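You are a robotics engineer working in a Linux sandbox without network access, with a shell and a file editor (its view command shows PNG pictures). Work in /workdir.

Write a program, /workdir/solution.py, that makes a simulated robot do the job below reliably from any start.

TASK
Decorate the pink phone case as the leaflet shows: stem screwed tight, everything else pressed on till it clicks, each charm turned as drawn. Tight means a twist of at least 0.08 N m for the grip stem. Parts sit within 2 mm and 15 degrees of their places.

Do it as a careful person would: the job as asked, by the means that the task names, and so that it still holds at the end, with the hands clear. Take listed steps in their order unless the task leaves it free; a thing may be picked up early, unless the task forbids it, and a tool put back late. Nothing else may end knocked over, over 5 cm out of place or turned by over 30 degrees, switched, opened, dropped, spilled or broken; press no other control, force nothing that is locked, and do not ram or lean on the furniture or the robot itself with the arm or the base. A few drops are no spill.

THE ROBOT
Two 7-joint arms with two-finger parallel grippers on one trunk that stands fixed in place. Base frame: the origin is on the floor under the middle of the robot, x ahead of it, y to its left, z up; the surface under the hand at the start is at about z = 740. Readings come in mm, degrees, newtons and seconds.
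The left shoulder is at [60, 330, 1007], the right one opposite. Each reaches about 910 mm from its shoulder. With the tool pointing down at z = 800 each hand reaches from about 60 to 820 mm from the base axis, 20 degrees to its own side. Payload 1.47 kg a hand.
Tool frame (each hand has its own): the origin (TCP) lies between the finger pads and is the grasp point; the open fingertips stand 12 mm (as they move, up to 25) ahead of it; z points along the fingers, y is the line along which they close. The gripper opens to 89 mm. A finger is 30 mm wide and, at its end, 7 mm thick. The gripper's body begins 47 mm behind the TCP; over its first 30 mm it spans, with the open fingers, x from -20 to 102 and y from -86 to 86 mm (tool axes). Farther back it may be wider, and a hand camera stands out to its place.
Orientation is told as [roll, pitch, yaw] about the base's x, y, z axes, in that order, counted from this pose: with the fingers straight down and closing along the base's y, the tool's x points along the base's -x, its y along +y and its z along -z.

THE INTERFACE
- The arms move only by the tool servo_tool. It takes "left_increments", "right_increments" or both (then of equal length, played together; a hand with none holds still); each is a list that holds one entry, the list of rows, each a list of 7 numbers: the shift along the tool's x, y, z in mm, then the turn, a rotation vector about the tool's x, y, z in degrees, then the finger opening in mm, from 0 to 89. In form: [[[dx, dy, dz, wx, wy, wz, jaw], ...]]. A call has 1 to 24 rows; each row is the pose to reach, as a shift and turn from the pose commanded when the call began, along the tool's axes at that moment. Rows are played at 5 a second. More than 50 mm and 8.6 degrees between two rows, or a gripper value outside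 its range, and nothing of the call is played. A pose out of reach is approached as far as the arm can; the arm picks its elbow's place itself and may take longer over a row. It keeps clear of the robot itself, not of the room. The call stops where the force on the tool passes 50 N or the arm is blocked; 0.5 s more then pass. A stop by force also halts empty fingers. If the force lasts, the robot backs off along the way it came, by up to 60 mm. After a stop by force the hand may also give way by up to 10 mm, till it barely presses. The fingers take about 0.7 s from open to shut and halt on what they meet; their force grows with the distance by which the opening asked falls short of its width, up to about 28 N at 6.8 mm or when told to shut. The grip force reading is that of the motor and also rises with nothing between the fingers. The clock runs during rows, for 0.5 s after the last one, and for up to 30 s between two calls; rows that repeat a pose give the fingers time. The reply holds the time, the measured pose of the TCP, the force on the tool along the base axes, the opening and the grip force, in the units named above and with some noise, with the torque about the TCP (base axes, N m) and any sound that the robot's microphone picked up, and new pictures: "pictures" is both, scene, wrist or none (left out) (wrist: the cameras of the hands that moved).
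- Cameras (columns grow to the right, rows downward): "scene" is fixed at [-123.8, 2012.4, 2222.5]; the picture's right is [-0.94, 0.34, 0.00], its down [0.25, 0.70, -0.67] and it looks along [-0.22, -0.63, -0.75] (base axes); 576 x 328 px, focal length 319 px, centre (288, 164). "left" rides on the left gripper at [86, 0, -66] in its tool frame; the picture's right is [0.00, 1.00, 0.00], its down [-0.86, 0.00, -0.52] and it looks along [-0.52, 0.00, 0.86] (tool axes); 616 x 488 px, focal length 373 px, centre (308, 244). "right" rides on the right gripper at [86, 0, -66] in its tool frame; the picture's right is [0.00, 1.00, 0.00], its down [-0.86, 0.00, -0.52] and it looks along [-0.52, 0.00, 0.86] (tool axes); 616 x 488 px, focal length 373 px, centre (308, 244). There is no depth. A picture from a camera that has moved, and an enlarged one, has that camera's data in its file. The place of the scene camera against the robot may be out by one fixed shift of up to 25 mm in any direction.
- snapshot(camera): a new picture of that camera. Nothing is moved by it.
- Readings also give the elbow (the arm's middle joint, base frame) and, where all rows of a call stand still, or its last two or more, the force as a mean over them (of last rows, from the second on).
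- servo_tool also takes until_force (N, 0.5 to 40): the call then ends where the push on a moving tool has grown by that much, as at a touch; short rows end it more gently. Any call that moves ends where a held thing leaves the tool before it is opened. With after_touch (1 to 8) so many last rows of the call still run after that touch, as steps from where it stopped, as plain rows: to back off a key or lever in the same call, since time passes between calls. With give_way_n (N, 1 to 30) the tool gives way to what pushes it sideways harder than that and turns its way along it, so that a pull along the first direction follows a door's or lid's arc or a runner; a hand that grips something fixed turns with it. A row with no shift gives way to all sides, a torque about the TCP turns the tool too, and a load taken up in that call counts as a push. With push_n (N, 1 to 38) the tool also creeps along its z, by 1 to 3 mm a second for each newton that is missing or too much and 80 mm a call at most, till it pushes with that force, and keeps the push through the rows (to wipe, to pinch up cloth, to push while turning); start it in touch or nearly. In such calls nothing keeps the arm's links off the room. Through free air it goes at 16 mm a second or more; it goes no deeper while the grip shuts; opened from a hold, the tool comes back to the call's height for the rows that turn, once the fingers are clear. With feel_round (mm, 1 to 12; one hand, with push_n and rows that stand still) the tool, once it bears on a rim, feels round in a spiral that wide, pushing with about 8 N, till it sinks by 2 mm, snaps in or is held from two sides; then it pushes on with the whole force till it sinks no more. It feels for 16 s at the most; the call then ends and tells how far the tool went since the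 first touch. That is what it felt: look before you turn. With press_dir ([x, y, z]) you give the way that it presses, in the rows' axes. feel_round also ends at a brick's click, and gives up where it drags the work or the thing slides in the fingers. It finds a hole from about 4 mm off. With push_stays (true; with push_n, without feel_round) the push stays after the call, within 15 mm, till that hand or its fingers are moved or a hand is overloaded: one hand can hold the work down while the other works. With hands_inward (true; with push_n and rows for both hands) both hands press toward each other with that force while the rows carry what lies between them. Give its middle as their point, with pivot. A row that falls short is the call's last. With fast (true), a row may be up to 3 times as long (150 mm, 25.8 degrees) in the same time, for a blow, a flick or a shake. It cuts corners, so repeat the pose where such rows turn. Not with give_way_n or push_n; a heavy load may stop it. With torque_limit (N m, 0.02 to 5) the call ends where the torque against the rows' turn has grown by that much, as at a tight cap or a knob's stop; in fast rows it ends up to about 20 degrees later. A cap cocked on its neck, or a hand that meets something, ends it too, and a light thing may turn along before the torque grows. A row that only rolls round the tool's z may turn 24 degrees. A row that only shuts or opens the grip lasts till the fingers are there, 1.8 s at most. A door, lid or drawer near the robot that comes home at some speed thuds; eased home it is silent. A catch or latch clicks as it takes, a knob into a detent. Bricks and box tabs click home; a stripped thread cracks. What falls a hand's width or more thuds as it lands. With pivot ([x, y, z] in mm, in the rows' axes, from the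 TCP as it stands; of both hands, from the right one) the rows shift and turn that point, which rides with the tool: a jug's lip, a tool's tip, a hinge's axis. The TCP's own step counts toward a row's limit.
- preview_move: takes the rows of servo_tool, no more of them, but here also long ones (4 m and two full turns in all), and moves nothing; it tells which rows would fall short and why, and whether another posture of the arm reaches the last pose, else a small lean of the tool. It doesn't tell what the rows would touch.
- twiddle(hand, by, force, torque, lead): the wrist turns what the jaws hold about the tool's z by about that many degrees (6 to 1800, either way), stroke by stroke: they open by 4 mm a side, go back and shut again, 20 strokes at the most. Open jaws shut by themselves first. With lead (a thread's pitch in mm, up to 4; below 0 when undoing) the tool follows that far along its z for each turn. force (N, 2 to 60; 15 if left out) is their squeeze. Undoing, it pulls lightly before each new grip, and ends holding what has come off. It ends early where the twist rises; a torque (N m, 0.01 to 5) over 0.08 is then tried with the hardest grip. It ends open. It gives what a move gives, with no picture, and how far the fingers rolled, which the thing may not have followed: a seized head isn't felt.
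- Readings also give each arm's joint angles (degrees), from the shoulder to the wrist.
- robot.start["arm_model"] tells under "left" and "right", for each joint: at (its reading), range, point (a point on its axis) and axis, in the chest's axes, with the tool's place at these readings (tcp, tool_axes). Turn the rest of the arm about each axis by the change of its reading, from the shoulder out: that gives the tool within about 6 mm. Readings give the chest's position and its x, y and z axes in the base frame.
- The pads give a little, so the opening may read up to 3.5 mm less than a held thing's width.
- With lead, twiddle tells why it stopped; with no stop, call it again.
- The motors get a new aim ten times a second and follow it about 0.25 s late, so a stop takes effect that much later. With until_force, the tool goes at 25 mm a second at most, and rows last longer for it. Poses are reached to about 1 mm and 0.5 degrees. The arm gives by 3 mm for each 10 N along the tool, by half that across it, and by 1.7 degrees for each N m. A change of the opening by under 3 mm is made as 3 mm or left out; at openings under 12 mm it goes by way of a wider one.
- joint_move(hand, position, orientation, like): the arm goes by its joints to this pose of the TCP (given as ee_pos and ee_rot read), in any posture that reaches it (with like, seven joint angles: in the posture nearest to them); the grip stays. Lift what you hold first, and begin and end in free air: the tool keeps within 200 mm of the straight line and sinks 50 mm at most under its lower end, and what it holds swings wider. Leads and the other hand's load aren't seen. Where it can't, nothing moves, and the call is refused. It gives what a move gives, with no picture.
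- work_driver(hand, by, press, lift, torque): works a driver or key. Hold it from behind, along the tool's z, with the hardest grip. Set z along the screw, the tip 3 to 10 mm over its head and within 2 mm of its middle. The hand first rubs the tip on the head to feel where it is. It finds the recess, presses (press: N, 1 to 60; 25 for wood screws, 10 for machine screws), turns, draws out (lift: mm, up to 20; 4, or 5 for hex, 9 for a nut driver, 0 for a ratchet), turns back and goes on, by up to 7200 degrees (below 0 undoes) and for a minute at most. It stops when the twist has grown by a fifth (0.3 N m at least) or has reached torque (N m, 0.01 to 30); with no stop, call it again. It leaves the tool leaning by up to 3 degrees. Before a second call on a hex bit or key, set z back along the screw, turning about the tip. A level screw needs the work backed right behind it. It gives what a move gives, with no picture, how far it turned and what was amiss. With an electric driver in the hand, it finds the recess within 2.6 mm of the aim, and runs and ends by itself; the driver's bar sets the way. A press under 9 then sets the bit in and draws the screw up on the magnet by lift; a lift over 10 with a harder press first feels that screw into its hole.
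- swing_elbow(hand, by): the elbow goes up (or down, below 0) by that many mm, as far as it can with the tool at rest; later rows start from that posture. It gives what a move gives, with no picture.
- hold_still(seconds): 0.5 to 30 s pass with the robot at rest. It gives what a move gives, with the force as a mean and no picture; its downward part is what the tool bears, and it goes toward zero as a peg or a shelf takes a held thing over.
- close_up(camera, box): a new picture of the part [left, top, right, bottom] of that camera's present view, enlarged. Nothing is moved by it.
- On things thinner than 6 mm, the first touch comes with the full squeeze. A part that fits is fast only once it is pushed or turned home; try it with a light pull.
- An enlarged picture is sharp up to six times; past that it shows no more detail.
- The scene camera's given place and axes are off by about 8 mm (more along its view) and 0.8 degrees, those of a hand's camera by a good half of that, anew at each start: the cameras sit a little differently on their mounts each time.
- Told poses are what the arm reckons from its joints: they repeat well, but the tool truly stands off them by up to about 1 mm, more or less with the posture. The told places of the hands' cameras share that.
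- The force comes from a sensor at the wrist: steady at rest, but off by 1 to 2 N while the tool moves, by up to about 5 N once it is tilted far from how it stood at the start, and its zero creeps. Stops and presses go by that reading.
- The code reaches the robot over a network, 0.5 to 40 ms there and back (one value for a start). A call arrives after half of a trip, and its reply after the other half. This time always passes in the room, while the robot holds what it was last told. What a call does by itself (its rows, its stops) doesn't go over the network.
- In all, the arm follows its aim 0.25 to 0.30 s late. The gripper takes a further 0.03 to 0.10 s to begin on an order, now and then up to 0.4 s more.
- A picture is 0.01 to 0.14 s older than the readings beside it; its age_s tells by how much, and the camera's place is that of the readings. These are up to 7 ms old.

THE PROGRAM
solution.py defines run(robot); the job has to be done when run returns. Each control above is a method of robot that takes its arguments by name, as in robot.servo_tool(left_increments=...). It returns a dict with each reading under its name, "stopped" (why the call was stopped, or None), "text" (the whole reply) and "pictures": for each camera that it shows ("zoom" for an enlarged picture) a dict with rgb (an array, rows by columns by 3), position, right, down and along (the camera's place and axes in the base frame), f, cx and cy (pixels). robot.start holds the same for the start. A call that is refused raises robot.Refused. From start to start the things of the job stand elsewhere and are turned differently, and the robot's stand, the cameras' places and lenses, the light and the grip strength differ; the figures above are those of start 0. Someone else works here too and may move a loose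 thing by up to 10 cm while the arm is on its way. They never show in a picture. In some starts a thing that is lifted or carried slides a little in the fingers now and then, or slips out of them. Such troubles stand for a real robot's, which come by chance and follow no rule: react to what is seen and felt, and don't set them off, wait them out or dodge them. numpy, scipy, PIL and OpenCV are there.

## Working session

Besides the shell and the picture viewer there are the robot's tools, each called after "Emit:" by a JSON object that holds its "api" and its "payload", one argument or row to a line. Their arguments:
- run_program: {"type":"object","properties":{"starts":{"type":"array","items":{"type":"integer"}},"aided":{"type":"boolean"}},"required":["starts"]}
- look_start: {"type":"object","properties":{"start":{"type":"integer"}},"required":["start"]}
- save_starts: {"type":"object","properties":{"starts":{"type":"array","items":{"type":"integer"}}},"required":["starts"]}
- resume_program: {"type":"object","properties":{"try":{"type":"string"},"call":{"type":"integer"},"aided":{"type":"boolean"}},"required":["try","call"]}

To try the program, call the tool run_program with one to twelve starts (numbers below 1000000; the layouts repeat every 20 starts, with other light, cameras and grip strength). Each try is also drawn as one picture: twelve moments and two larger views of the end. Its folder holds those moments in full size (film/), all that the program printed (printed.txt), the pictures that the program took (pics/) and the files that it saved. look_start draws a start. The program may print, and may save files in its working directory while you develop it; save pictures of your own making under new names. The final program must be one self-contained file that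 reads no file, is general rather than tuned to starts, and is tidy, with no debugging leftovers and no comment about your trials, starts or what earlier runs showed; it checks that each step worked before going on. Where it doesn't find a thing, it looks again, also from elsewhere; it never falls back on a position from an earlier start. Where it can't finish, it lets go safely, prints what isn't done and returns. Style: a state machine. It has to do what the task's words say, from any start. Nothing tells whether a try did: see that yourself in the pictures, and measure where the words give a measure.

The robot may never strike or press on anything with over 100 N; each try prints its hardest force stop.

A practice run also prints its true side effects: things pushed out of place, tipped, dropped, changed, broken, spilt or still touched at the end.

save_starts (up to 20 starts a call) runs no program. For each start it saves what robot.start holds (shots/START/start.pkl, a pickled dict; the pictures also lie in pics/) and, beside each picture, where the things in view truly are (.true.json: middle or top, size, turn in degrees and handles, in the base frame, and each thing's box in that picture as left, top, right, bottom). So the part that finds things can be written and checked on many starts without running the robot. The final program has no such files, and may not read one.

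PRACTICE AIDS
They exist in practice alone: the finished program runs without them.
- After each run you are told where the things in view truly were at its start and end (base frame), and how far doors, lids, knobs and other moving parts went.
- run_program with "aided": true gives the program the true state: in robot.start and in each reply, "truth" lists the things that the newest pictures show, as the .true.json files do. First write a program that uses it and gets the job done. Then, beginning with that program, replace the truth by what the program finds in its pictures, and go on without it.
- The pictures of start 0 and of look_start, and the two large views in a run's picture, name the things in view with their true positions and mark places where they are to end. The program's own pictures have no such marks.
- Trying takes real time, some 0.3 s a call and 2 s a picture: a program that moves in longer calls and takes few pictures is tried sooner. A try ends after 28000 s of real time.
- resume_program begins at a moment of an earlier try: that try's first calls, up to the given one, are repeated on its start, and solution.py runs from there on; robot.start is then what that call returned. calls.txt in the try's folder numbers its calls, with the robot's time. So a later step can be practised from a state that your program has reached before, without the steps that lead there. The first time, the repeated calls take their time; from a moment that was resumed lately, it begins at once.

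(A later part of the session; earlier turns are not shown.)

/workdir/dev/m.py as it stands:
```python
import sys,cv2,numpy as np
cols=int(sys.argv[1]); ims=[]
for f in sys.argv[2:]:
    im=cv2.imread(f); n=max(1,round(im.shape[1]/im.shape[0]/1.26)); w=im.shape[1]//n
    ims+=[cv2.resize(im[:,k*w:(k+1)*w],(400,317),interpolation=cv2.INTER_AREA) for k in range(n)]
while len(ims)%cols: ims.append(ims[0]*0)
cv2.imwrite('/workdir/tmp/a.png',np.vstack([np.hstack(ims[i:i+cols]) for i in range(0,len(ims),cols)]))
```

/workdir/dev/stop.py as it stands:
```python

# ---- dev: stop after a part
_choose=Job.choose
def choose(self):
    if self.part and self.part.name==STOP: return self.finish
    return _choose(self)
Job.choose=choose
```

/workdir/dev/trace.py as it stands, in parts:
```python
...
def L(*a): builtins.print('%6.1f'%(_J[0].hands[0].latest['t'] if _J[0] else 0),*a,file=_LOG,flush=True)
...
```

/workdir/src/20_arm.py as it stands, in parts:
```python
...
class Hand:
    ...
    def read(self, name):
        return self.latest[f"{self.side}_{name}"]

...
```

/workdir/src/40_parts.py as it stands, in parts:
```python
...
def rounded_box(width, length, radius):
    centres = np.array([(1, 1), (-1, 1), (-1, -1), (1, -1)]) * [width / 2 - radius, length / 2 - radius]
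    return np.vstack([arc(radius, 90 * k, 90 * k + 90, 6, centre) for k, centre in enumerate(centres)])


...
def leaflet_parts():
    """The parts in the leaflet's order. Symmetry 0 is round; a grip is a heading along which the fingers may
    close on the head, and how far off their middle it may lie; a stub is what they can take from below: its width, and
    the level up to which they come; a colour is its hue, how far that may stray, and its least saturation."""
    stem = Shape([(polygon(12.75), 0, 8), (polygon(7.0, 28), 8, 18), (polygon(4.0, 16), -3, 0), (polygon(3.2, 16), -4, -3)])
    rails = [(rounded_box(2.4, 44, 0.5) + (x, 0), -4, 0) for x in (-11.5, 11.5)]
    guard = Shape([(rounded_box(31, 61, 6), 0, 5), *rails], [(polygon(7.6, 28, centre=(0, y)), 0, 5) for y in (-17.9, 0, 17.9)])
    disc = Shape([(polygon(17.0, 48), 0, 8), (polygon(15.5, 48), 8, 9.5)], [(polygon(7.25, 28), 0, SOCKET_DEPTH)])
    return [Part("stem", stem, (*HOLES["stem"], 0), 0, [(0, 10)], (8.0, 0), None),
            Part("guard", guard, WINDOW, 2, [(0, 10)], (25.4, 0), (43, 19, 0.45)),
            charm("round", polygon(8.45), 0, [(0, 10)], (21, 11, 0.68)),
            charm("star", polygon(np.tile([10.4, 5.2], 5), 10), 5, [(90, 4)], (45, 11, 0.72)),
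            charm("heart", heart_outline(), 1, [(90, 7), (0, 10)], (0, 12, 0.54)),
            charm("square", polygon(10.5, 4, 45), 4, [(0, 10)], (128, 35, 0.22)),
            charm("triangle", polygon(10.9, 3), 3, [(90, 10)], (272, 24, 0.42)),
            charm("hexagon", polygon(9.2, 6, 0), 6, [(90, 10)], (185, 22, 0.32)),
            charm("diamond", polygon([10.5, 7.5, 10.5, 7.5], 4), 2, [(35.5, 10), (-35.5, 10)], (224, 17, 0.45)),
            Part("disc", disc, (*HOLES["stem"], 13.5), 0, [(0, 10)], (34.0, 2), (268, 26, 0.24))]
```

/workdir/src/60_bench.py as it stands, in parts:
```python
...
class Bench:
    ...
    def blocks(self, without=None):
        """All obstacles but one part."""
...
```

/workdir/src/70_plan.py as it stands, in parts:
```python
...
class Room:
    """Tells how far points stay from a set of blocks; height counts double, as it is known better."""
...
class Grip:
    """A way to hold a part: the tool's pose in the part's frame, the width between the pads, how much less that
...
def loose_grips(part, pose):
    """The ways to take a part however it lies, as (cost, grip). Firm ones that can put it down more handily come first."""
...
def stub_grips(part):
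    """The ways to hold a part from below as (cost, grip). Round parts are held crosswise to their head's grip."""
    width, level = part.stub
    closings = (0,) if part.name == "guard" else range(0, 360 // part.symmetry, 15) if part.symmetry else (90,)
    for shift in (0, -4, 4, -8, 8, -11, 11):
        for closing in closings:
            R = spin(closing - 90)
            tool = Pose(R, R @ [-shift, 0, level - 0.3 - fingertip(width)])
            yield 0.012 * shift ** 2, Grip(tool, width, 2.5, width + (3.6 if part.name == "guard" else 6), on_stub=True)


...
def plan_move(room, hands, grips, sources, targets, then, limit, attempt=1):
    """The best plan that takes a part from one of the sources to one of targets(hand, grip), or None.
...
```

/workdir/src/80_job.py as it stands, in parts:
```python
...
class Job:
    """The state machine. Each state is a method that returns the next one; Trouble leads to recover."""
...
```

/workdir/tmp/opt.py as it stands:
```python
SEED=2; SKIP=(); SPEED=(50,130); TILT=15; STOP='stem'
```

```bash
cd /workdir; awk '$1>180 && $1<310' runs/034_start70/trace.txt | cut -c1-190 | grep -v "== \(decide\|find\)" | head -70; awk '$1>457 && $1<530' runs/034_start70/trace.txt | cut -c1-190 | tail -32; ls runs/034_start70/f*guard*
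```

```text
 180.3    #87 l [411.  118.2 769.2] w193 E29 F [ 0.3 -0.1 -0.2] gap 39.3
 181.3    #88 l [411.1 118.2 769.3] w193 E29 F [ 0.3 -0.1 -0.2] gap 39.3
 182.2    #89 l [411.3 117.1 769.5] w193 E29 F [ 0.2  0.1 -0.1] gap 39.3
 183.2    #90 l [409.9 117.3 769.4] w193 E29 F [0.3 0.  0. ] gap 39.3
 184.5    #91 l [410.4 117.4 769.3] w193 E29 F [ 0.4  0.  -0.1] gap 30.8
 184.5 == carry guard
 185.9    #92 l [410.4 117.1 780.8] w193 E24 F [ 0.3 -0.1 -0.4] gap 30.8
 189.7    #93 l [553.5  53.7 836. ] w207 E39 F [ 0.2 -0.1  0. ] gap 0.0 stopped in row 18 (left hand): the held thing left the tool; the commanded pose is now the measured one
 189.7 PRINT guard: stopped in row 18 (left hand): the held thing left the tool; the commanded pose is now the measured one
 189.7 == recover guard
 190.5    #94 l [553.7  53.5 835.9] w207 E40 F [ 0.3 -0.1 -0.1] gap 0.0
 191.8    #95 l [553.7  53.5 835.9] w207 E40 F [0.1 0.  0. ] gap 4.1
 193.4    #96 l [553.4  53.7 848.4] w207 E38 F [ 0.1 -0.2 -0.3] gap 4.1
 195.2    #97 l [553.7  53.7 876.3] w207 E36 F [ 0.2 -0.1 -0.1] gap 4.1
 196.8    #98 l [515.3  -2.8 843. ] w222 E37 F [ 0.1  0.1 -0.1] gap 88.7
 198.6    #100 l [514.7 114.3 843.3] w210 E22 F [-0.2  0.  -0.1] gap 88.7
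 202.4    #102 l [477.8 103.7 843.1] w282 E13 F [ 0.2  0.  -0.1] gap 88.7
 204.2    #104 l [584.2  55.3 843.1] w280 E21 F [ 0.2  0.  -0.1] gap 88.7
 204.2  fit inspect [564.61 134.74 751.86] tilt 158.2 yaw -81.5 score 264 out 0.83 amiss 0.02 err [-0.4 -0.1  0.4] T158
 204.2  plan left (hand,0,180,-8) w 25.4 pick [521. 230.   1.] put [348. 229.   1.] cpu 0.0
 204.2 == pick guard
 209.3    #106 l [573.  115.5 803.2] w229 E33 F [ 0.2  0.3 -0.1] gap 28.4
 209.3  fit see_source [564.56 134.8  751.83] tilt 158.2 yaw -81.7 score 190 out 0.79 amiss 0.03 err [-0.4 -0.   0.4] T158
 211.2    #108 l [572.7 125.3 779.3] w230 E36 F [0. 0. 0.] gap 28.4
 213.1    #109 l [573.2 126.5 774.5] w230 E36 F [ 0.6 -1.   2.5] gap 29.9
 214.5    #110 l [572.7 127.  774.7] w230 E36 F [ 0.1 -0.4  4.6] gap 28.7
 214.5 PRINT guard: the fingers did not close on it as planned
 214.5 == recover guard
 215.2    #111 l [572.5 127.7 774.7] w230 E36 F [ 0.4 -0.4  1.3] gap 28.7
 216.6    #112 l [572.5 127.7 774.7] w230 E36 F [0.1 0.1 0.1] gap 33.2
 218.1    #113 l [573.  122.6 785.8] w229 E36 F [ 0.1  0.1 -0.1] gap 33.2
 220.0    #114 l [573.  122.5 814. ] w228 E34 F [ 0.   0.2 -0.2] gap 33.2
 222.2    #115 l [557.3  66.8 839.6] w243 E32 F [ 0.   0.  -0.2] gap 88.7
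 224.0    #117 l [501.9 170.1 839.6] w236 E14 F [0.1 0.1 0. ] gap 88.7
 227.3    #119 l [505.2  99.9 839.5] w303 E16 F [0.2 0.  0. ] gap 88.7
 229.2    #121 l [622.8  96.4 840.1] w297 E17 F [-0.1  0.  -0.2] gap 88.7
 229.2  fit inspect [564.13 134.31 751.47] tilt 157.7 yaw -81.6 score 688 out 0.82 amiss 0.02 err [ 0.1 -0.5  0. ] T158
 229.2  plan left (hand,0,180,-8) w 25.4 pick [522. 230.   1.] put [348. 229.   1.] cpu 0.0
 229.2 == pick guard
 234.3    #123 l [572.2 114.1 802.9] w229 E41 F [ 0.1  0.2 -0.2] gap 28.7
 234.3  fit see_source [563.51 134.87 751.46] tilt 158.1 yaw -81.8 score 162 out 0.82 amiss 0.04 err [-0.5  0.1 -0. ] T158
 236.2    #125 l [571.5 125.2 778.8] w230 E42 F [ 0.   0.  -0.1] gap 28.7
 238.4    #126 l [572.  126.4 774.2] w230 E42 F [ 0.2 -0.3  0.2] gap 30.4 stopped in row 7 (left hand): UF
 239.5    #127 l [572.  126.4 774.3] w230 E42 F [-0.2  0.3  0.3] gap 29.9
 239.5 PRINT guard: the fingers did not close on it as planned
 239.5 == recover guard
 240.3    #128 l [572.  126.4 774.3] w230 E42 F [0.  0.3 0.2] gap 30.4
 241.4    #129 l [572.  126.4 774.3] w230 E42 F [ 0.   0.  -0.1] gap 35.5
 243.0    #130 l [571.8 122.  785.6] w230 E41 F [ 0.   0.3 -0.3] gap 35.5
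 244.8    #131 l [571.8 121.8 813.4] w229 E39 F [ 0.1  0.2 -0.3] gap 36.0
 247.0    #132 l [557.5  67.  839.6] w243 E38 F [ 0.1  0.3 -0.1] gap 88.7
 248.8    #134 l [501.8 169.3 839.3] w236 E16 F [ 0.   0.1 -0.1] gap 88.7
 252.3    #136 l [505.8  99.9 838.6] w303 E21 F [0.  0.2 0. ] gap 88.7
 254.1    #138 l [622.9  97.  839.3] w297 E23 F [0.1 0.2 0. ] gap 88.7
 254.1  fit inspect [564.25 134.32 751.29] tilt 157.6 yaw -81.9 score 677 out 0.83 amiss 0.02 err [ 0.3 -0.5 -0.2] T158
 254.1  plan left (hand,0,180,8) w 25.4 pick [522.  50.   1.] put [344.  79.   1.] cpu 0.0
 254.1 == pick guard
 260.6    #140 l [589.2 108.3 828.7] w134 E81 F [ 0.1  0.  -0.1] gap 28.7
 264.3    #141 l [572.1 114.4 803. ] w49 E112 F [-0.1  0.2 -0.1] gap 28.7
 264.3  fit see_source [565.2  134.76 751.33] tilt 157.5 yaw 98.3 score 162 out 0.79 amiss 0.06 err [ 1.2 -0.  -0.1] T158
 266.3    #143 l [574.1 124.9 778.4] w50 E114 F [ 0.   0.1 -0.1] gap 28.7
 267.2    #144 l [572.8 124.3 778.6] w50 E115 F [0.  0.2 0. ] gap 28.7
 269.3    #145 l [573.2 126.4 774. ] w50 E115 F [ 0.4 -0.4  0.5] gap 30.4 stopped in row 7 (left hand): UF
 270.5    #146 l [573.1 126.5 774. ] w50 E115 F [0.  0.  0.2] gap 30.4
 270.5 PRINT guard: the fingers did not close on it as planned
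 270.5 == recover guard
 271.2    #147 l [573.  125.9 773.9] w50 E112 F [-0.3 -0.4  0.8] gap 30.4
 272.6    #148 l [573.  126.3 773.9] w50 E112 F [ 0.1  0.2 -0.1] gap 34.9
 274.3    #149 l [573.1 121.8 785.5] w50 E110 F [ 0.   0.2 -0.2] gap 34.9
 276.2    #150 l [572.9 121.8 813.2] w48 E107 F [ 0.1  0.4 -0.4] gap 34.9
 485.1    #278 l [569.7 124.4 784.5] w47 E82 F [ 0.3  0.4 -0.5] gap 26.0
 486.3    #279 l [569.7 124.7 784. ] w47 E29 F [ 0.3  0.  -0.2] gap 26.0 left hand out of reach, approached as far as the arm can: row 1
 491.7    #280 l [439.7  53.6 908.9] w72 E5 F [ 0.4 -0.5 -0.5] gap 26.0
 493.6    #281 l [406.4  35.6 935.7] w86 E22 F [ 0.2 -0.4 -0.8] gap 26.0
 493.6 == hand_over guard
 498.8    #282 r [ 409.  -106.1  938.7] w93 E-3 F [-1.1 -0.1 -0.3] gap 39.3
 500.3    #283 r [409.3 -45.9 938.8] w93 E-6 F [-1.4  0.1 -0.1] gap 39.3
 500.3  fit see_source [410.02  10.02 937.33] tilt 89.5 yaw -179.9 score 200 out 0.90 amiss 0.00 err [ 0.  -0.5  0.3] T90
 502.4    #285 r [410.  -16.1 937.6] w93 E-8 F [-0.9  0.  -0.3] gap 39.3
 503.8    #286 r [410.1 -16.3 937.4] w93 E-9 F [-0.6 -0.5 -0.2] gap 31.3
 505.1    #287 l [406.7  35.7 935.6] w86 E22 F [ 0.3 -0.5 -0.6] gap 38.1
 509.1    #288 l [406.6 115.5 935.1] w86 E16 F [ 0.2 -0.5 -0.7] gap 38.1
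 510.0    #289 l [406.5 115.3 935.1] w86 E16 F [ 0.2 -0.7 -0.8] gap 38.1
 513.6    #290 l [ 340.1  399.6 1020.9] w100 E-65 F [ 0.2  0.  -0.1] gap 88.7
 514.7    #291 l [ 340.   399.5 1019.8] w100 E3 F [0.2 0.2 0. ] gap 88.7
 514.7 == carry guard
 516.1    #292 r [410.1 -16.6 949.4] w91 E-7 F [-1.2  0.3 -0.2] gap 31.3
 521.5    #293 r [577.4  37.6 846.5] w142 E-7 F [-0.2 -0.3  0.1] gap 30.8
 522.6    #294 r [584.7  40.  842.7] w146 E-8 F [-0.2 -0.3 -0.2] gap 30.8
 522.6 == gauge guard
 522.6  case [538.12  20.17 769.07] moved [-0.35 -0.13  0.  ] yaw -89.31
 522.6  fit see_hold [585.1   40.13 816.34] tilt 1.3 yaw -89.1 score 133 out 0.75 amiss 0.01 err [0.1 0.1 0.8] T0
 522.6  held [ 0.36 -0.04 26.36] moved [ 0.33 -0.02  0.04] turn [0. 0. 0.]
 525.1    #297 r [583.7  45.8 806.1] w145 E-8 F [ 0.  -0.5  0. ] gap 30.8
 527.2    #298 r [583.9  45.9 800.3] w145 E-8 F [ 0.  -0.5  0.4] gap 30.8 stopped in row 7 (right hand): UF
 527.2  > touch  [-0.   5.7  4.9] 
 528.3    #299 r [583.7  45.9 810.2] w145 E-7 F [0.  0.1 0. ] gap 30.8
 529.3    #300 r [584.   40.3 826.4] w145 E-8 F [0.1 0.  0. ] gap 30.8
 529.3 == insert guard
 529.3  case [538.06  20.17 769.07] moved [-0.08  0.04  0.  ] yaw -89.25
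 529.3  fit see_hold [583.37  40.2  799.14] tilt 0.3 yaw -89.1 score 152 out 0.76 amiss 0.01 err [-0.6  0.2 -0.4] T0
 529.3  held [-0.49 -0.   27.27] moved [-0.85  0.04  0.03] turn [ 0.  0. -0.]
runs/034_start70/f084_guard_inspect.jpg
runs/034_start70/f086_guard_see_source.jpg
runs/034_start70/f105_guard_inspect.jpg
runs/034_start70/f107_guard_see_source.jpg
runs/034_start70/f122_guard_inspect.jpg
runs/034_start70/f124_guard_see_source.jpg
runs/034_start70/f139_guard_inspect.jpg
runs/034_start70/f142_guard_see_source.jpg
runs/034_start70/f159_guard_inspect.jpg
runs/034_start70/f161_guard_see_source.jpg
runs/034_start70/f176_guard_inspect.jpg
runs/034_start70/f179_guard_see_source.jpg
runs/034_start70/f196_guard_inspect.jpg
runs/034_start70/f200_guard_see_source.jpg
runs/034_start70/f217_guard_inspect.jpg
runs/034_start70/f220_guard_see_source.jpg
runs/034_start70/f235_guard_inspect.jpg
runs/034_start70/f238_guard_see_source.jpg
runs/034_start70/f253_guard_inspect.jpg
runs/034_start70/f255_guard_see_source.jpg
runs/034_start70/f270_guard_inspect.jpg
runs/034_start70/f273_guard_see_source.jpg
runs/034_start70/f284_guard_see_source.jpg
runs/034_start70/f296_guard_see_hold.jpg
runs/034_start70/f302_guard_see_hold.jpg
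runs/034_start70/f312_guard_check.jpg
```

```bash
cd /workdir; python dev/m.py 3 runs/034_start70/f105_guard_inspect.jpg runs/034_start70/f107_guard_see_source.jpg runs/034_start70/f284_guard_see_source.jpg;  awk '$1>470 && $1<486' runs/034_start70/trace.txt | cut -c1-190; grep -B2 "did not close" runs/034_start70/trace.txt | grep gap | cut -c1-130
```

```text
 473.7    #271 l [588.6 105.9 828.5] w137 E46 F [ 0.3  0.3 -0.2] gap 28.7
 477.6    #272 l [569.3 112.8 802. ] w47 E81 F [ 0.3  0.3 -0.3] gap 28.7
 477.6  fit see_source [565.65 132.86 750.93] tilt 158.2 yaw 96.1 score 157 out 0.78 amiss 0.05 err [ 0.6  0.  -0.5] T159
 479.6    #274 l [569.4 122.6 777.6] w48 E82 F [0.3 0.1 0. ] gap 28.7
 480.5    #275 l [569.5 122.4 777.9] w48 E83 F [ 0.3  0.2 -0.1] gap 28.7
 482.4    #276 l [569.5 124.5 773.8] w48 E83 F [0.1 0.  2.3] gap 29.9
 483.8    #277 l [569.4 122.8 774.5] w48 E83 F [ 0.  -2.   3.9] gap 26.0
 483.8 == carry guard
 485.1    #278 l [569.7 124.4 784.5] w47 E82 F [ 0.3  0.4 -0.5] gap 26.0
 213.1    #109 l [573.2 126.5 774.5] w230 E36 F [ 0.6 -1.   2.5] gap 29.9
 214.5    #110 l [572.7 127.  774.7] w230 E36 F [ 0.1 -0.4  4.6] gap 28.7
 238.4    #126 l [572.  126.4 774.2] w230 E42 F [ 0.2 -0.3  0.2] gap 30.4 stopped in row 7 (left hand): UF
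 239.5    #127 l [572.  126.4 774.3] w230 E42 F [-0.2  0.3  0.3] gap 29.9
 269.3    #145 l [573.2 126.4 774. ] w50 E115 F [ 0.4 -0.4  0.5] gap 30.4 stopped in row 7 (left hand): UF
 270.5    #146 l [573.1 126.5 774. ] w50 E115 F [0.  0.  0.2] gap 30.4
 296.5    #163 l [571.6 127.1 774.2] w229 E4 F [0.  0.  0.7] gap 30.4 stopped in row 7 (left hand): UF
 297.8    #164 l [571.8 127.2 775. ] w229 E4 F [0.2 0.9 2.5] gap 28.4
 326.8    #181 l [573.1 126.1 774. ] w49 E80 F [-0.1  0.3  0. ] gap 30.4 stopped in row 7 (left hand): UF
 328.1    #182 l [573.1 126.1 774. ] w49 E80 F [0.  0.4 0.2] gap 29.9
 359.5    #202 r [571.6 126.7 774.3] w168 E-41 F [-0.2 -0.5  1. ] gap 28.7 stopped in row 7 (right hand): UF
 360.8    #203 r [572.2 126.6 774.3] w168 E-41 F [ 0.  -0.7  1.8] gap 28.7
 393.9    #222 l [572.2 125.8 773.6] w228 E-27 F [ 0.3 -0.2  0.9] gap 30.8 stopped in row 7 (left hand): UF
 395.0    #223 l [572.2 125.8 773.6] w228 E-27 F [ 0.1 -0.1  0.3] gap 30.8
 424.8    #240 l [573.9 125.5 773.5] w48 E56 F [-0.3  0.2  2.7] gap 30.4
 426.0    #241 l [574.  125.4 773.5] w48 E56 F [0.  0.  2.6] gap 30.4
 450.6    #257 l [572.6 125.2 773.5] w228 E8 F [0.2 0.2 0.5] gap 30.4 stopped in row 7 (left hand): UF
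 451.8    #258 l [572.6 125.2 773.6] w228 E8 F [0.1 0.4 0.2] gap 30.4
```

View /workdir/tmp/a.png

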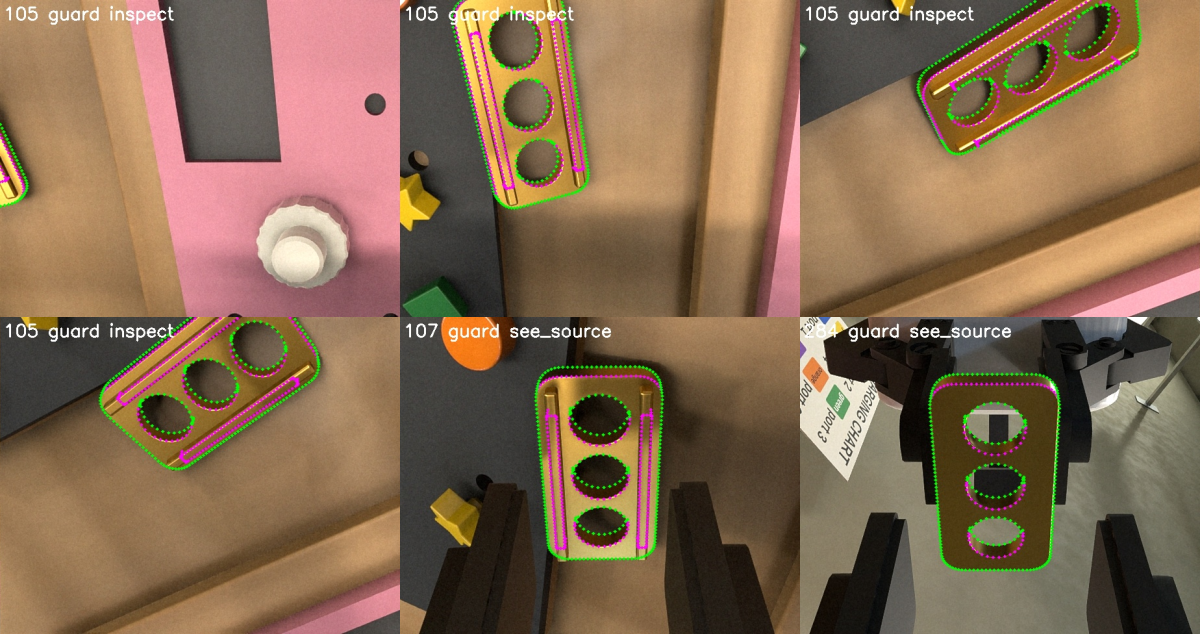

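```bash
cd /workdir; python - <<'E'
def sub(f,a,b):
    s=open(f).read(); assert s.count(a)==1,(f,a,s.count(a)); open(f,'w').write(s.replace(a,b))
P='src/70_plan.py'; J='src/80_job.py'; S='src/40_parts.py'
sub(S,"rounded_box(2.4, 44, 0.5) + (x, 0), -4, 0) for x in (-11.5, 11.5)","rounded_box(2.6, 52, 0.5) + (x, 0), -4, 0) for x in (-11.5, 11.5)")
sub(S,"(25.4, 0), (43","(61.0, 4.5), (43")
sub(S,"(34.0, 2), (268","(34.0, 5), (268")
sub(P,'''    """The ways to hold a part from below as (cost, grip). Round parts are held crosswise to their head's grip."""
    width, level = part.stub
    closings = (0,) if part.name == "guard" else range(0, 360 // part.symmetry, 15) if part.symmetry else (90,)
''','''    """The ways to hold a part from below as (cost, grip): by its peg, or by its rim, crosswise to its head's grip."""
    width, level = part.stub
    closings = range(0, 360 // part.symmetry, 15) if part.symmetry and not level else (90,)
''')
sub(P,'''Grip(tool, width, 2.5, width + (3.6 if part.name == "guard" else 6), on_stub=True)''','''Grip(tool, width, 2.5, width + 6, on_peg=not level)''')
for f in (P,J):
    s=open(f).read().replace('on_stub','on_peg'); open(f,'w').write(s)
E
cat > dev/flip.py <<'E'

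# ---- dev: turn parts upside down first
_decide=Job.decide; _flipped=set(); _awk=awkwardness
def _anti(part,ups): return 0.15*(180-np.degrees(np.arccos(np.clip(ups[:,2],-1,1))))
def decide(self):
    global awkwardness
    pose=self.bench.poses[self.part]
    if pose.tilt>140 or self.tries>6: _flipped.add(self.part)
    if self.part in _flipped or self.part.name not in FLIP: return _decide(self)
    awkwardness=_anti
    try: self.plan=plan_move(Room(self.bench.blocks(without=self.part)),self.hands,loose_grips(self.part,pose),[pose],self.rests,self.set_down,60)
    finally: awkwardness=_awk
    L(' FLIP',self.plan.grip.stance,self.plan.target.tilt)
    return self.pick
Job.decide=decide
_ch=Job.choose
def choose(self):
    self.bench.seated=list({*self.bench.seated,*[p for p in self.parts if p.name in PRETEND]})
    return _ch(self)
Job.choose=choose
E
echo "FLIP=('guard',); PRETEND=('stem',); STOP='guard'" > tmp/opt.py; ./build.sh dev/trace.py dev/flip.py dev/stop.py tmp/opt.py; python tmp/plan_t.py 1 | grep -E "^(guard|disc)"
```

```text
1719 solution.py
guard    T 90 h15.5: | l set_ (35, 0) lean0->T55 w61 2s | l set_ (35, 0) lean0->T55 w61 1s | l set_ (35, 0) lean0->T55 w61 2s | r set_ (35, 0) lean0->T55 w61 1s
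guard    T 90 h30.5: | l set_ (50, 0) lean27->T12 w31 3s | l set_ (50, 0) lean27->T12 w31 3s | l set_ (50, 0) lean27->T12 w31 3s | r set_ (50, 0) lean27->T12 w31 3s
guard    T180 h3.4: | r hand (0, 0) lean0->T90 w61 0s | l hand (0, 0) lean0->T90 w61 0s | l hand (0, 0) lean0->T90 w61 0s | r hand (0, 0) lean0->T90 w61 0s
disc     T 90 h17.0: | r set_ (50, 0) lean15->T25 w34 2s | l set_ (50, 0) lean19->T38 w34 2s | l set_ (50, 0) lean20->T38 w34 2s | r set_ (50, 0) lean14->T25 w34 2s
disc     T180 h4.7: | r hand (0, 0) lean0->T90 w34 0s | l hand (0, 0) lean0->T90 w34 0s | r hand (0, 0) lean0->T90 w34 0s | r hand (0, 0) lean0->T90 w34 0s
```

Emit:
{"api": "run_program", "payload": {
  "starts": [70,72,64,63],
  "aided": true
}}

```text
start 70: the program ran to its end; ended at 274 s after 171 calls; force stops 0; side effects: none; picture: runs/035_start70/film.png
truly, at the start (base frame, mm): star charm middle [538.0, 159.0, 758.0], turned -159.0 degrees; round charm middle [598.0, 170.0, 754.0], turned -90.0 degrees; triangle charm middle [575.0, -181.0, 754.0], turned -115.0 degrees; square charm middle [498.0, 170.0, 754.0], turned -60.0 degrees; heart charm middle [523.0, -180.0, 754.0], turned -50.0 degrees; diamond charm middle [598.0, -130.0, 754.0], turned -120.0 degrees; hexagon charm middle [573.0, 220.0, 754.0], turned -75.0 degrees; camera guard middle [411.0, 117.0, 744.0], turned -108.0 degrees; grip stem middle [498.0, -130.0, 759.0], turned -90.0 degrees; grip disc middle [360.0, 25.0, 745.0], turned 60.0 degrees; pentagon charm middle [549.0, -130.0, 754.0], turned -65.0 degrees; charm case middle [538.0, 20.0, 762.0], turned -90.0 degrees; oval charm middle [523.0, 220.0, 754.0], turned -65.0 degrees; leaflet middle [798.0, -34.0, 873.0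], turned -81.0 degrees
truly, at the end (base frame, mm): star charm middle [538.0, 159.0, 758.0], turned -159.0 degrees; square charm middle [498.0, 170.0, 754.0], turned -60.0 degrees; heart charm middle [523.0, -180.0, 754.0], turned -50.0 degrees; camera guard middle [584.0, 39.0, 770.0], turned 90.0 degrees; grip stem middle [498.0, -130.0, 759.0], turned -90.0 degrees; grip disc middle [360.0, 25.0, 745.0], turned 60.0 degrees; purple lead middle [438.0, 515.0, 742.0]; pentagon charm middle [549.0, -130.0, 754.0], turned -65.0 degrees; pocket power bank middle [673.0, 545.0, 771.0], turned -90.0 degrees
guard: the fingers did not close on it as planned
guard: the fingers did not close on it as planned
Not done: round, star, heart, square, triangle, hexagon, diamond, disc

start 72: the program ran to its end; ended at 165 s after 105 calls; force stops 0; side effects: none; picture: runs/035_start72/film.png
truly, at the start (base frame, mm): star charm middle [549.0, 120.0, 754.0], turned -70.0 degrees; round charm middle [598.0, 120.0, 754.0], turned -90.0 degrees; triangle charm middle [575.0, -231.0, 754.0], turned -115.0 degrees; square charm middle [498.0, 120.0, 754.0], turned -60.0 degrees; heart charm middle [529.0, -241.0, 758.0], turned -96.0 degrees; diamond charm middle [598.0, -180.0, 754.0], turned -120.0 degrees; hexagon charm middle [573.0, 170.0, 754.0], turned -75.0 degrees; camera guard middle [648.0, 64.0, 744.0], turned 137.0 degrees; grip stem middle [498.0, -180.0, 759.0], turned -90.0 degrees; grip disc middle [408.0, 91.0, 745.0], turned -177.0 degrees; oval charm middle [523.0, 170.0, 754.0], turned -65.0 degrees; charm case middle [538.0, -30.0, 762.0], turned -90.0 degrees; pentagon charm middle [549.0, -180.0, 754.0], turned -65.0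 degrees; small purple plug middle [557.0, 441.0, 744.0], turned -90.0 degrees; purple lead middle [438.0, 465.0, 742.0]; leaflet middle [837.0, 47.0, 873.0], turned -101.0 degrees
truly, at the end (base frame, mm): star charm middle [549.0, 120.0, 754.0], turned -70.0 degrees; round charm middle [598.0, 120.0, 754.0], turned -90.0 degrees; square charm middle [498.0, 120.0, 754.0], turned -60.0 degrees; heart charm middle [529.0, -241.0, 758.0], turned -96.0 degrees; camera guard middle [584.0, -10.0, 770.0], turned -90.0 degrees; grip stem middle [498.0, -180.0, 759.0], turned -90.0 degrees; grip disc middle [408.0, 91.0, 745.0], turned -177.0 degrees
guard: it is no longer where it was
guard: the fingers did not close on it as planned
guard: the fingers did not close on it as planned
Not done: round, star, heart, square, triangle, hexagon, diamond, disc

start 64: the program ran to its end; ended at 174 s after 116 calls; force stops 0; side effects: none; picture: runs/035_start64/film.png
truly, at the start (base frame, mm): star charm middle [639.0, 265.0, 758.0], turned -80.0 degrees; round charm middle [698.0, 270.0, 754.0], turned -90.0 degrees; square charm middle [598.0, 270.0, 754.0], turned -60.0 degrees; camera guard middle [594.0, 409.0, 744.0], turned -2.0 degrees; purple lead middle [538.0, 615.0, 742.0]
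truly, at the end (base frame, mm): star charm middle [639.0, 265.0, 758.0], turned -80.0 degrees; round charm middle [698.0, 270.0, 754.0], turned -90.0 degrees; square charm middle [598.0, 270.0, 754.0], turned -60.0 degrees; camera guard middle [685.0, 139.0, 770.0], turned 90.0 degrees; grip stem middle [598.0, -30.0, 759.0], turned -90.0 degrees; grip disc middle [475.0, -169.0, 745.0], turned 162.0 degrees; purple lead middle [538.0, 615.0, 742.0]
guard: the fingers did not close on it as planned
guard: the fingers did not close on it as planned
guard: the fingers did not close on it as planned
Not done: round, star, heart, square, triangle, hexagon, diamond, disc

start 63: the program ran to its end; ended at 219 s after 139 calls; force stops 0; side effects: none; picture: runs/035_start63/film.png
truly, at the start (base frame, mm): round charm middle [498.0, 270.0, 754.0], turned -90.0 degrees; triangle charm middle [495.0, -72.0, 758.0], turned 120.0 degrees; heart charm middle [423.0, -80.0, 754.0], turned -50.0 degrees; diamond charm middle [498.0, -30.0, 754.0], turned -120.0 degrees; hexagon charm middle [473.0, 320.0, 754.0], turned -75.0 degrees; camera guard middle [271.0, -56.0, 744.0], turned 11.0 degrees; grip stem middle [398.0, -30.0, 759.0], turned -90.0 degrees; grip disc middle [269.0, 124.0, 745.0], turned 12.0 degrees; pentagon charm middle [449.0, -30.0, 754.0], turned -65.0 degrees; leaflet middle [700.0, 157.0, 873.0], turned -72.0 degrees; charm case middle [438.0, 120.0, 762.0], turned -90.0 degrees; small purple plug middle [457.0, 591.0, 744.0], turned -90.0 degrees; pocket power bank middle [573.0, 645.0, 771.0], turned -90.0 degrees; large purple plug middle [458.0, 639.0, 744.0], turned -90.0 degrees; pocket power bank middle [573.0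, 700.0, 771.0], turned -90.0 degrees
truly, at the end (base frame, mm): star charm middle [449.0, 270.0, 754.0], turned -70.0 degrees; round charm middle [498.0, 270.0, 754.0], turned -90.0 degrees; square charm middle [407.0, 274.0, 758.0], turned -105.0 degrees; camera guard middle [485.0, 139.0, 770.0], turned 90.0 degrees; grip stem middle [398.0, -30.0, 759.0], turned -90.0 degrees; grip disc middle [269.0, 124.0, 745.0], turned 12.0 degrees; purple lead middle [338.0, 615.0, 742.0]; small purple plug middle [457.0, 591.0, 744.0], turned -90.0 degrees; large purple plug middle [458.0, 639.0, 744.0], turned -90.0 degrees; charm case middle [438.0, 120.0, 762.0], turned -90.0 degrees; pocket power bank middle [573.0, 645.0, 771.0], turned -90.0 degrees
guard: the fingers did not close on it as planned
guard: stopped in row 8 (right hand): the held thing left the tool; the commanded pose is now the measured one
guard: the fingers did not close on it as planned
Not done: round, star, heart, square, triangle, hexagon, diamond, disc
```

```bash
cd /workdir; python dev/sum.py 035
```

```text
##### 035_start63

43.2 guard: T0 !!the fingers did not close on it as planned RECOVER
74.1 guard: T0 SET_DOWN
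111.5 guard: T0 !!stopped in row 8 (right hand): the held thing left the tool; the commanded pose is now the measured one RECOVER
149.4 guard: T1 !!the fingers did not close on it as planned RECOVER
172.4 guard: T0 l(gaug,0,0,-0) =>z770 y90 T0 FINISH !!round, star, heart, square, triangle, hexagon, diamond, disc
##### 035_start64

54.9 guard: T0 !!the fingers did not close on it as planned RECOVER
81.1 guard: T0 !!the fingers did not close on it as planned RECOVER
101.9 guard: T0 !!the fingers did not close on it as planned RECOVER
119.8 guard: T0 l(gaug,0,0,-0) =>z770 y90 T0 FINISH !!round, star, heart, square, triangle, hexagon, diamond, disc
##### 035_start70

45.8 guard: T0 SET_DOWN
94.2 guard: T0 SET_DOWN
142.7 guard: T0 !!the fingers did not close on it as planned RECOVER
176.5 guard: T0 !!the fingers did not close on it as planned RECOVER
212.2 guard: T0 r(gaug,0,0,-0) =>z770 y90 T0 FINISH !!round, star, heart, square, triangle, hexagon, diamond, disc
##### 035_start72

43.8 guard: T1 !!it is no longer where it was RECOVER
68.5 guard: T0 !!the fingers did not close on it as planned RECOVER
92.5 guard: T0 !!the fingers did not close on it as planned RECOVER
114.7 guard: T0 l(gaug,0,0,-0) =>z770 y-90 T0 FINISH !!round, star, heart, square, triangle, hexagon, diamond, disc
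```

```bash
cd /workdir; for s in 63 64 70 72; do echo "## $s"; grep -E -B3 "did not close|FLIP" runs/035_start$s/trace.txt | grep -E "gap|FLIP|plan|see_source" | cut -c1-150 | head -16; done
```

```text
## 63
  46.4    #37 r [246.5  17.9 832.1] w91 E-1 F [0.2 0.1 0.1] gap 88.7 head pan, tilt: [4.3, 60.3]
  48.2    #39 r [210.5 -94.2 832. ] w96 E3 F [ 0.1 -0.2 -0.2] gap 88.7 head pan, tilt: [4.3, 60.3]
  48.2  FLIP (50, 0) 77.65825474188149
  65.9    #46 l [273.9 -56.1 766.4] w113 E60 F [-0.8 -0.1  0.2] gap 72.8 head pan, tilt: [4.3, 60.3]
  66.9    #47 l [273.8 -56.2 766.5] w112 E61 F [-0.9 -0.2  0.4] gap 72.8 head pan, tilt: [4.3, 60.3]
  68.2    #48 l [273.8 -56.2 766.6] w112 E60 F [-0.8 -0.1  0.3] gap 68.0 head pan, tilt: [4.3, 60.3]
  68.2 PRINT guard: the fingers did not close on it as planned
  84.5    #57 r [199.9 -72.3 828.2] w71 E31 F [ 0.2 -0.1 -0.1] gap 88.7 right hand out of reach, approached as far as the arm can: row 1 head pan, til
  86.3    #58 r [272.4  22.  827.9] w74 E-6 F [ 0.2 -0.1 -0.4] gap 88.7 head pan, tilt: [4.3, 60.3]
  86.3  FLIP (50, 0) 65.3762901706993
 122.7    #77 l [356.4  -1.  853.9] w95 E8 F [-0.2 -0.1  0.3] gap 88.7 head pan, tilt: [4.3, 60.3]
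 123.7    #78 l [355.2  -2.  854.2] w95 E8 F [-0.2  0.   0.1] gap 88.7 head pan, tilt: [4.3, 60.3]
 123.7  FLIP (50, 0) 65.54942141798236
 157.1    #96 l [280.1  76.3 842.3] w75 E-22 F [0. 0. 0.] gap 88.7 head pan, tilt: [4.3, 60.3]
 158.9    #98 l [349.  -19.5 843.2] w77 E13 F [-0.1  0.2  0.1] gap 88.7 head pan, tilt: [4.3, 60.3]
 158.9  FLIP (50, 0) 51.07239797731038
## 64
  64.0    #40 l [537.2 450.5 842.9] w185 E-1 F [ 0.2  0.1 -0.1] gap 88.7
  65.8    #42 l [573.5 338.4 843. ] w201 E4 F [ 0.3  0.1 -0.1] gap 88.7
  65.8  FLIP (50, 0) 50.325719594610355
  73.2    #46 l [593.8 409.9 762.7] w152 E16 F [ 0.6  0.  -0.1] gap 72.0
  74.1    #47 l [593.7 409.9 762.7] w152 E16 F [ 0.5 -0.2 -0.1] gap 72.0
  75.5    #48 l [593.7 409.9 762.8] w152 E16 F [ 0.5  0.  -0.1] gap 67.7
  75.5 PRINT guard: the fingers did not close on it as planned
  82.7    #53 l [579.2 476.7 834.6] w137 E11 F [ 0.6  0.1 -0.1] gap 88.7
  84.5    #55 l [535.4 367.6 834.2] w149 E8 F [ 0.4  0.1 -0.1] gap 88.7
  84.5  FLIP (50, 0) 50.41778603583901
  94.0    #61 l [593.4 408.8 762.4] w192 E4 F [ 0.5 -0.1 -0.3] gap 72.7
  94.9    #62 l [592.8 409.6 762.3] w192 E4 F [ 0.4  0.  -0.3] gap 72.7
  96.3    #63 l [592.9 409.3 762.4] w192 E5 F [ 0.5 -0.2 -0.3] gap 68.0
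  96.3 PRINT guard: the fingers did not close on it as planned
 103.5    #68 l [538.9 451.9 834.1] w185 E1 F [ 0.6  0.  -0.2] gap 88.7
 105.3    #70 l [576.1 340.1 834.7] w200 E7 F [ 0.5 -0.2 -0.3] gap 88.7
## 70
  54.5    #42 l [378.8 177.7 834.3] w209 E-24 F [ 0.2  0.3 -0.1] gap 88.7
  56.3    #44 l [376.8  61.7 834.5] w226 E0 F [0.2 0.  0.2] gap 88.7
  56.3  FLIP (50, 0) 78.19546209866752
 105.9    #71 r [454.  -62.6 853.6] w265 E32 F [-0.5 -0.1  0.2] gap 88.4
 107.8    #73 r [ 345.3 -105.9  853.1] w262 E-34 F [-0.2 -0.2  0.2] gap 88.4
 107.8  FLIP (50, 0) 64.89624009217897
 151.3    #93 r [ 348.  -121.8  849.9] w263 E19 F [ 0.2  0.  -0.1] gap 88.4
 153.1    #95 r [460.  -83.5 849.5] w266 E-11 F [-0.2 -0.3  0. ] gap 88.4
 153.1  FLIP (50, 0) 50.41009975671099
 168.5    #103 l [405.9 -61.9 762.3] w298 E72 F [ 0.   0.2 -0.3] gap 72.8
 169.4    #104 l [405.8 -62.  762.4] w298 E72 F [ 0.2  0.2 -0.2] gap 72.8
 170.8    #105 l [405.6 -61.7 762. ] w298 E73 F [0.1 0.  0. ] gap 67.7
 170.8 PRINT guard: the fingers did not close on it as planned
 185.5    #113 r [ 363.6 -120.8  827.1] w264 E11 F [-0.4 -0.1 -0.4] gap 88.4
 187.4    #115 r [475.9 -85.7 826.5] w266 E-15 F [-0.2 -0.3 -0.1] gap 88.4
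 187.4  FLIP (50, 0) 50.45794348669627
## 72
  52.9    #39 l [603.3 120.2 832.5] w211 E33 F [-0.2  0.4  0.4] gap 88.8
  54.7    #41 l [615.8   3.2 831.9] w220 E34 F [0.  0.4 0.3] gap 88.8
  54.7  FLIP (50, 0) 51.197240555895675
  71.0    #51 l [580.5  84.3 830.3] w125 E56 F [-0.3  0.5  0.3] gap 88.8 left hand out of reach, approached as far as the arm can: row 1
  72.7    #52 l [693.7 116.8 831. ] w120 E48 F [-0.4  0.5  0.8] gap 88.8
  72.7  FLIP (50, 0) 64.65951387522136
  83.3  fit see_source [694.69 104.88 742.75] tilt 0.6 yaw 137.2 score 157 out 0.65 amiss 0.09 err [ 0.7 -1.1 -0.8] T0
  85.3    #57 l [696.1 102.6 764.8] w305 E-24 F [-0.5  0.6  0.7] gap 72.0
  86.7    #58 l [696.2 102.7 765. ] w305 E-24 F [-0.6  0.8  0.6] gap 67.6
  86.7 PRINT guard: the fingers did not close on it as planned
  96.5    #63 l [668.6  41.4 828.9] w220 E9 F [-0.1  0.6  0.4] gap 88.8
  98.3    #65 l [645.9 157.2 829.6] w211 E8 F [-0.3  0.5  0.2] gap 88.8
  98.3  FLIP (50, 0) 64.4086855695639
 105.7  fit see_source [694.71 104.73 742.73] tilt 0.5 yaw 137.0 score 151 out 0.65 amiss 0.10 err [ 0.7 -0.3 -0.8] T0
 107.8    #69 l [695.9 102.5 764.6] w305 E-27 F [-0.3  0.4  0.4] gap 72.0
 109.1    #70 l [695.9 102.6 764.7] w305 E-27 F [-0.5  0.3  0.3] gap 67.2
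```

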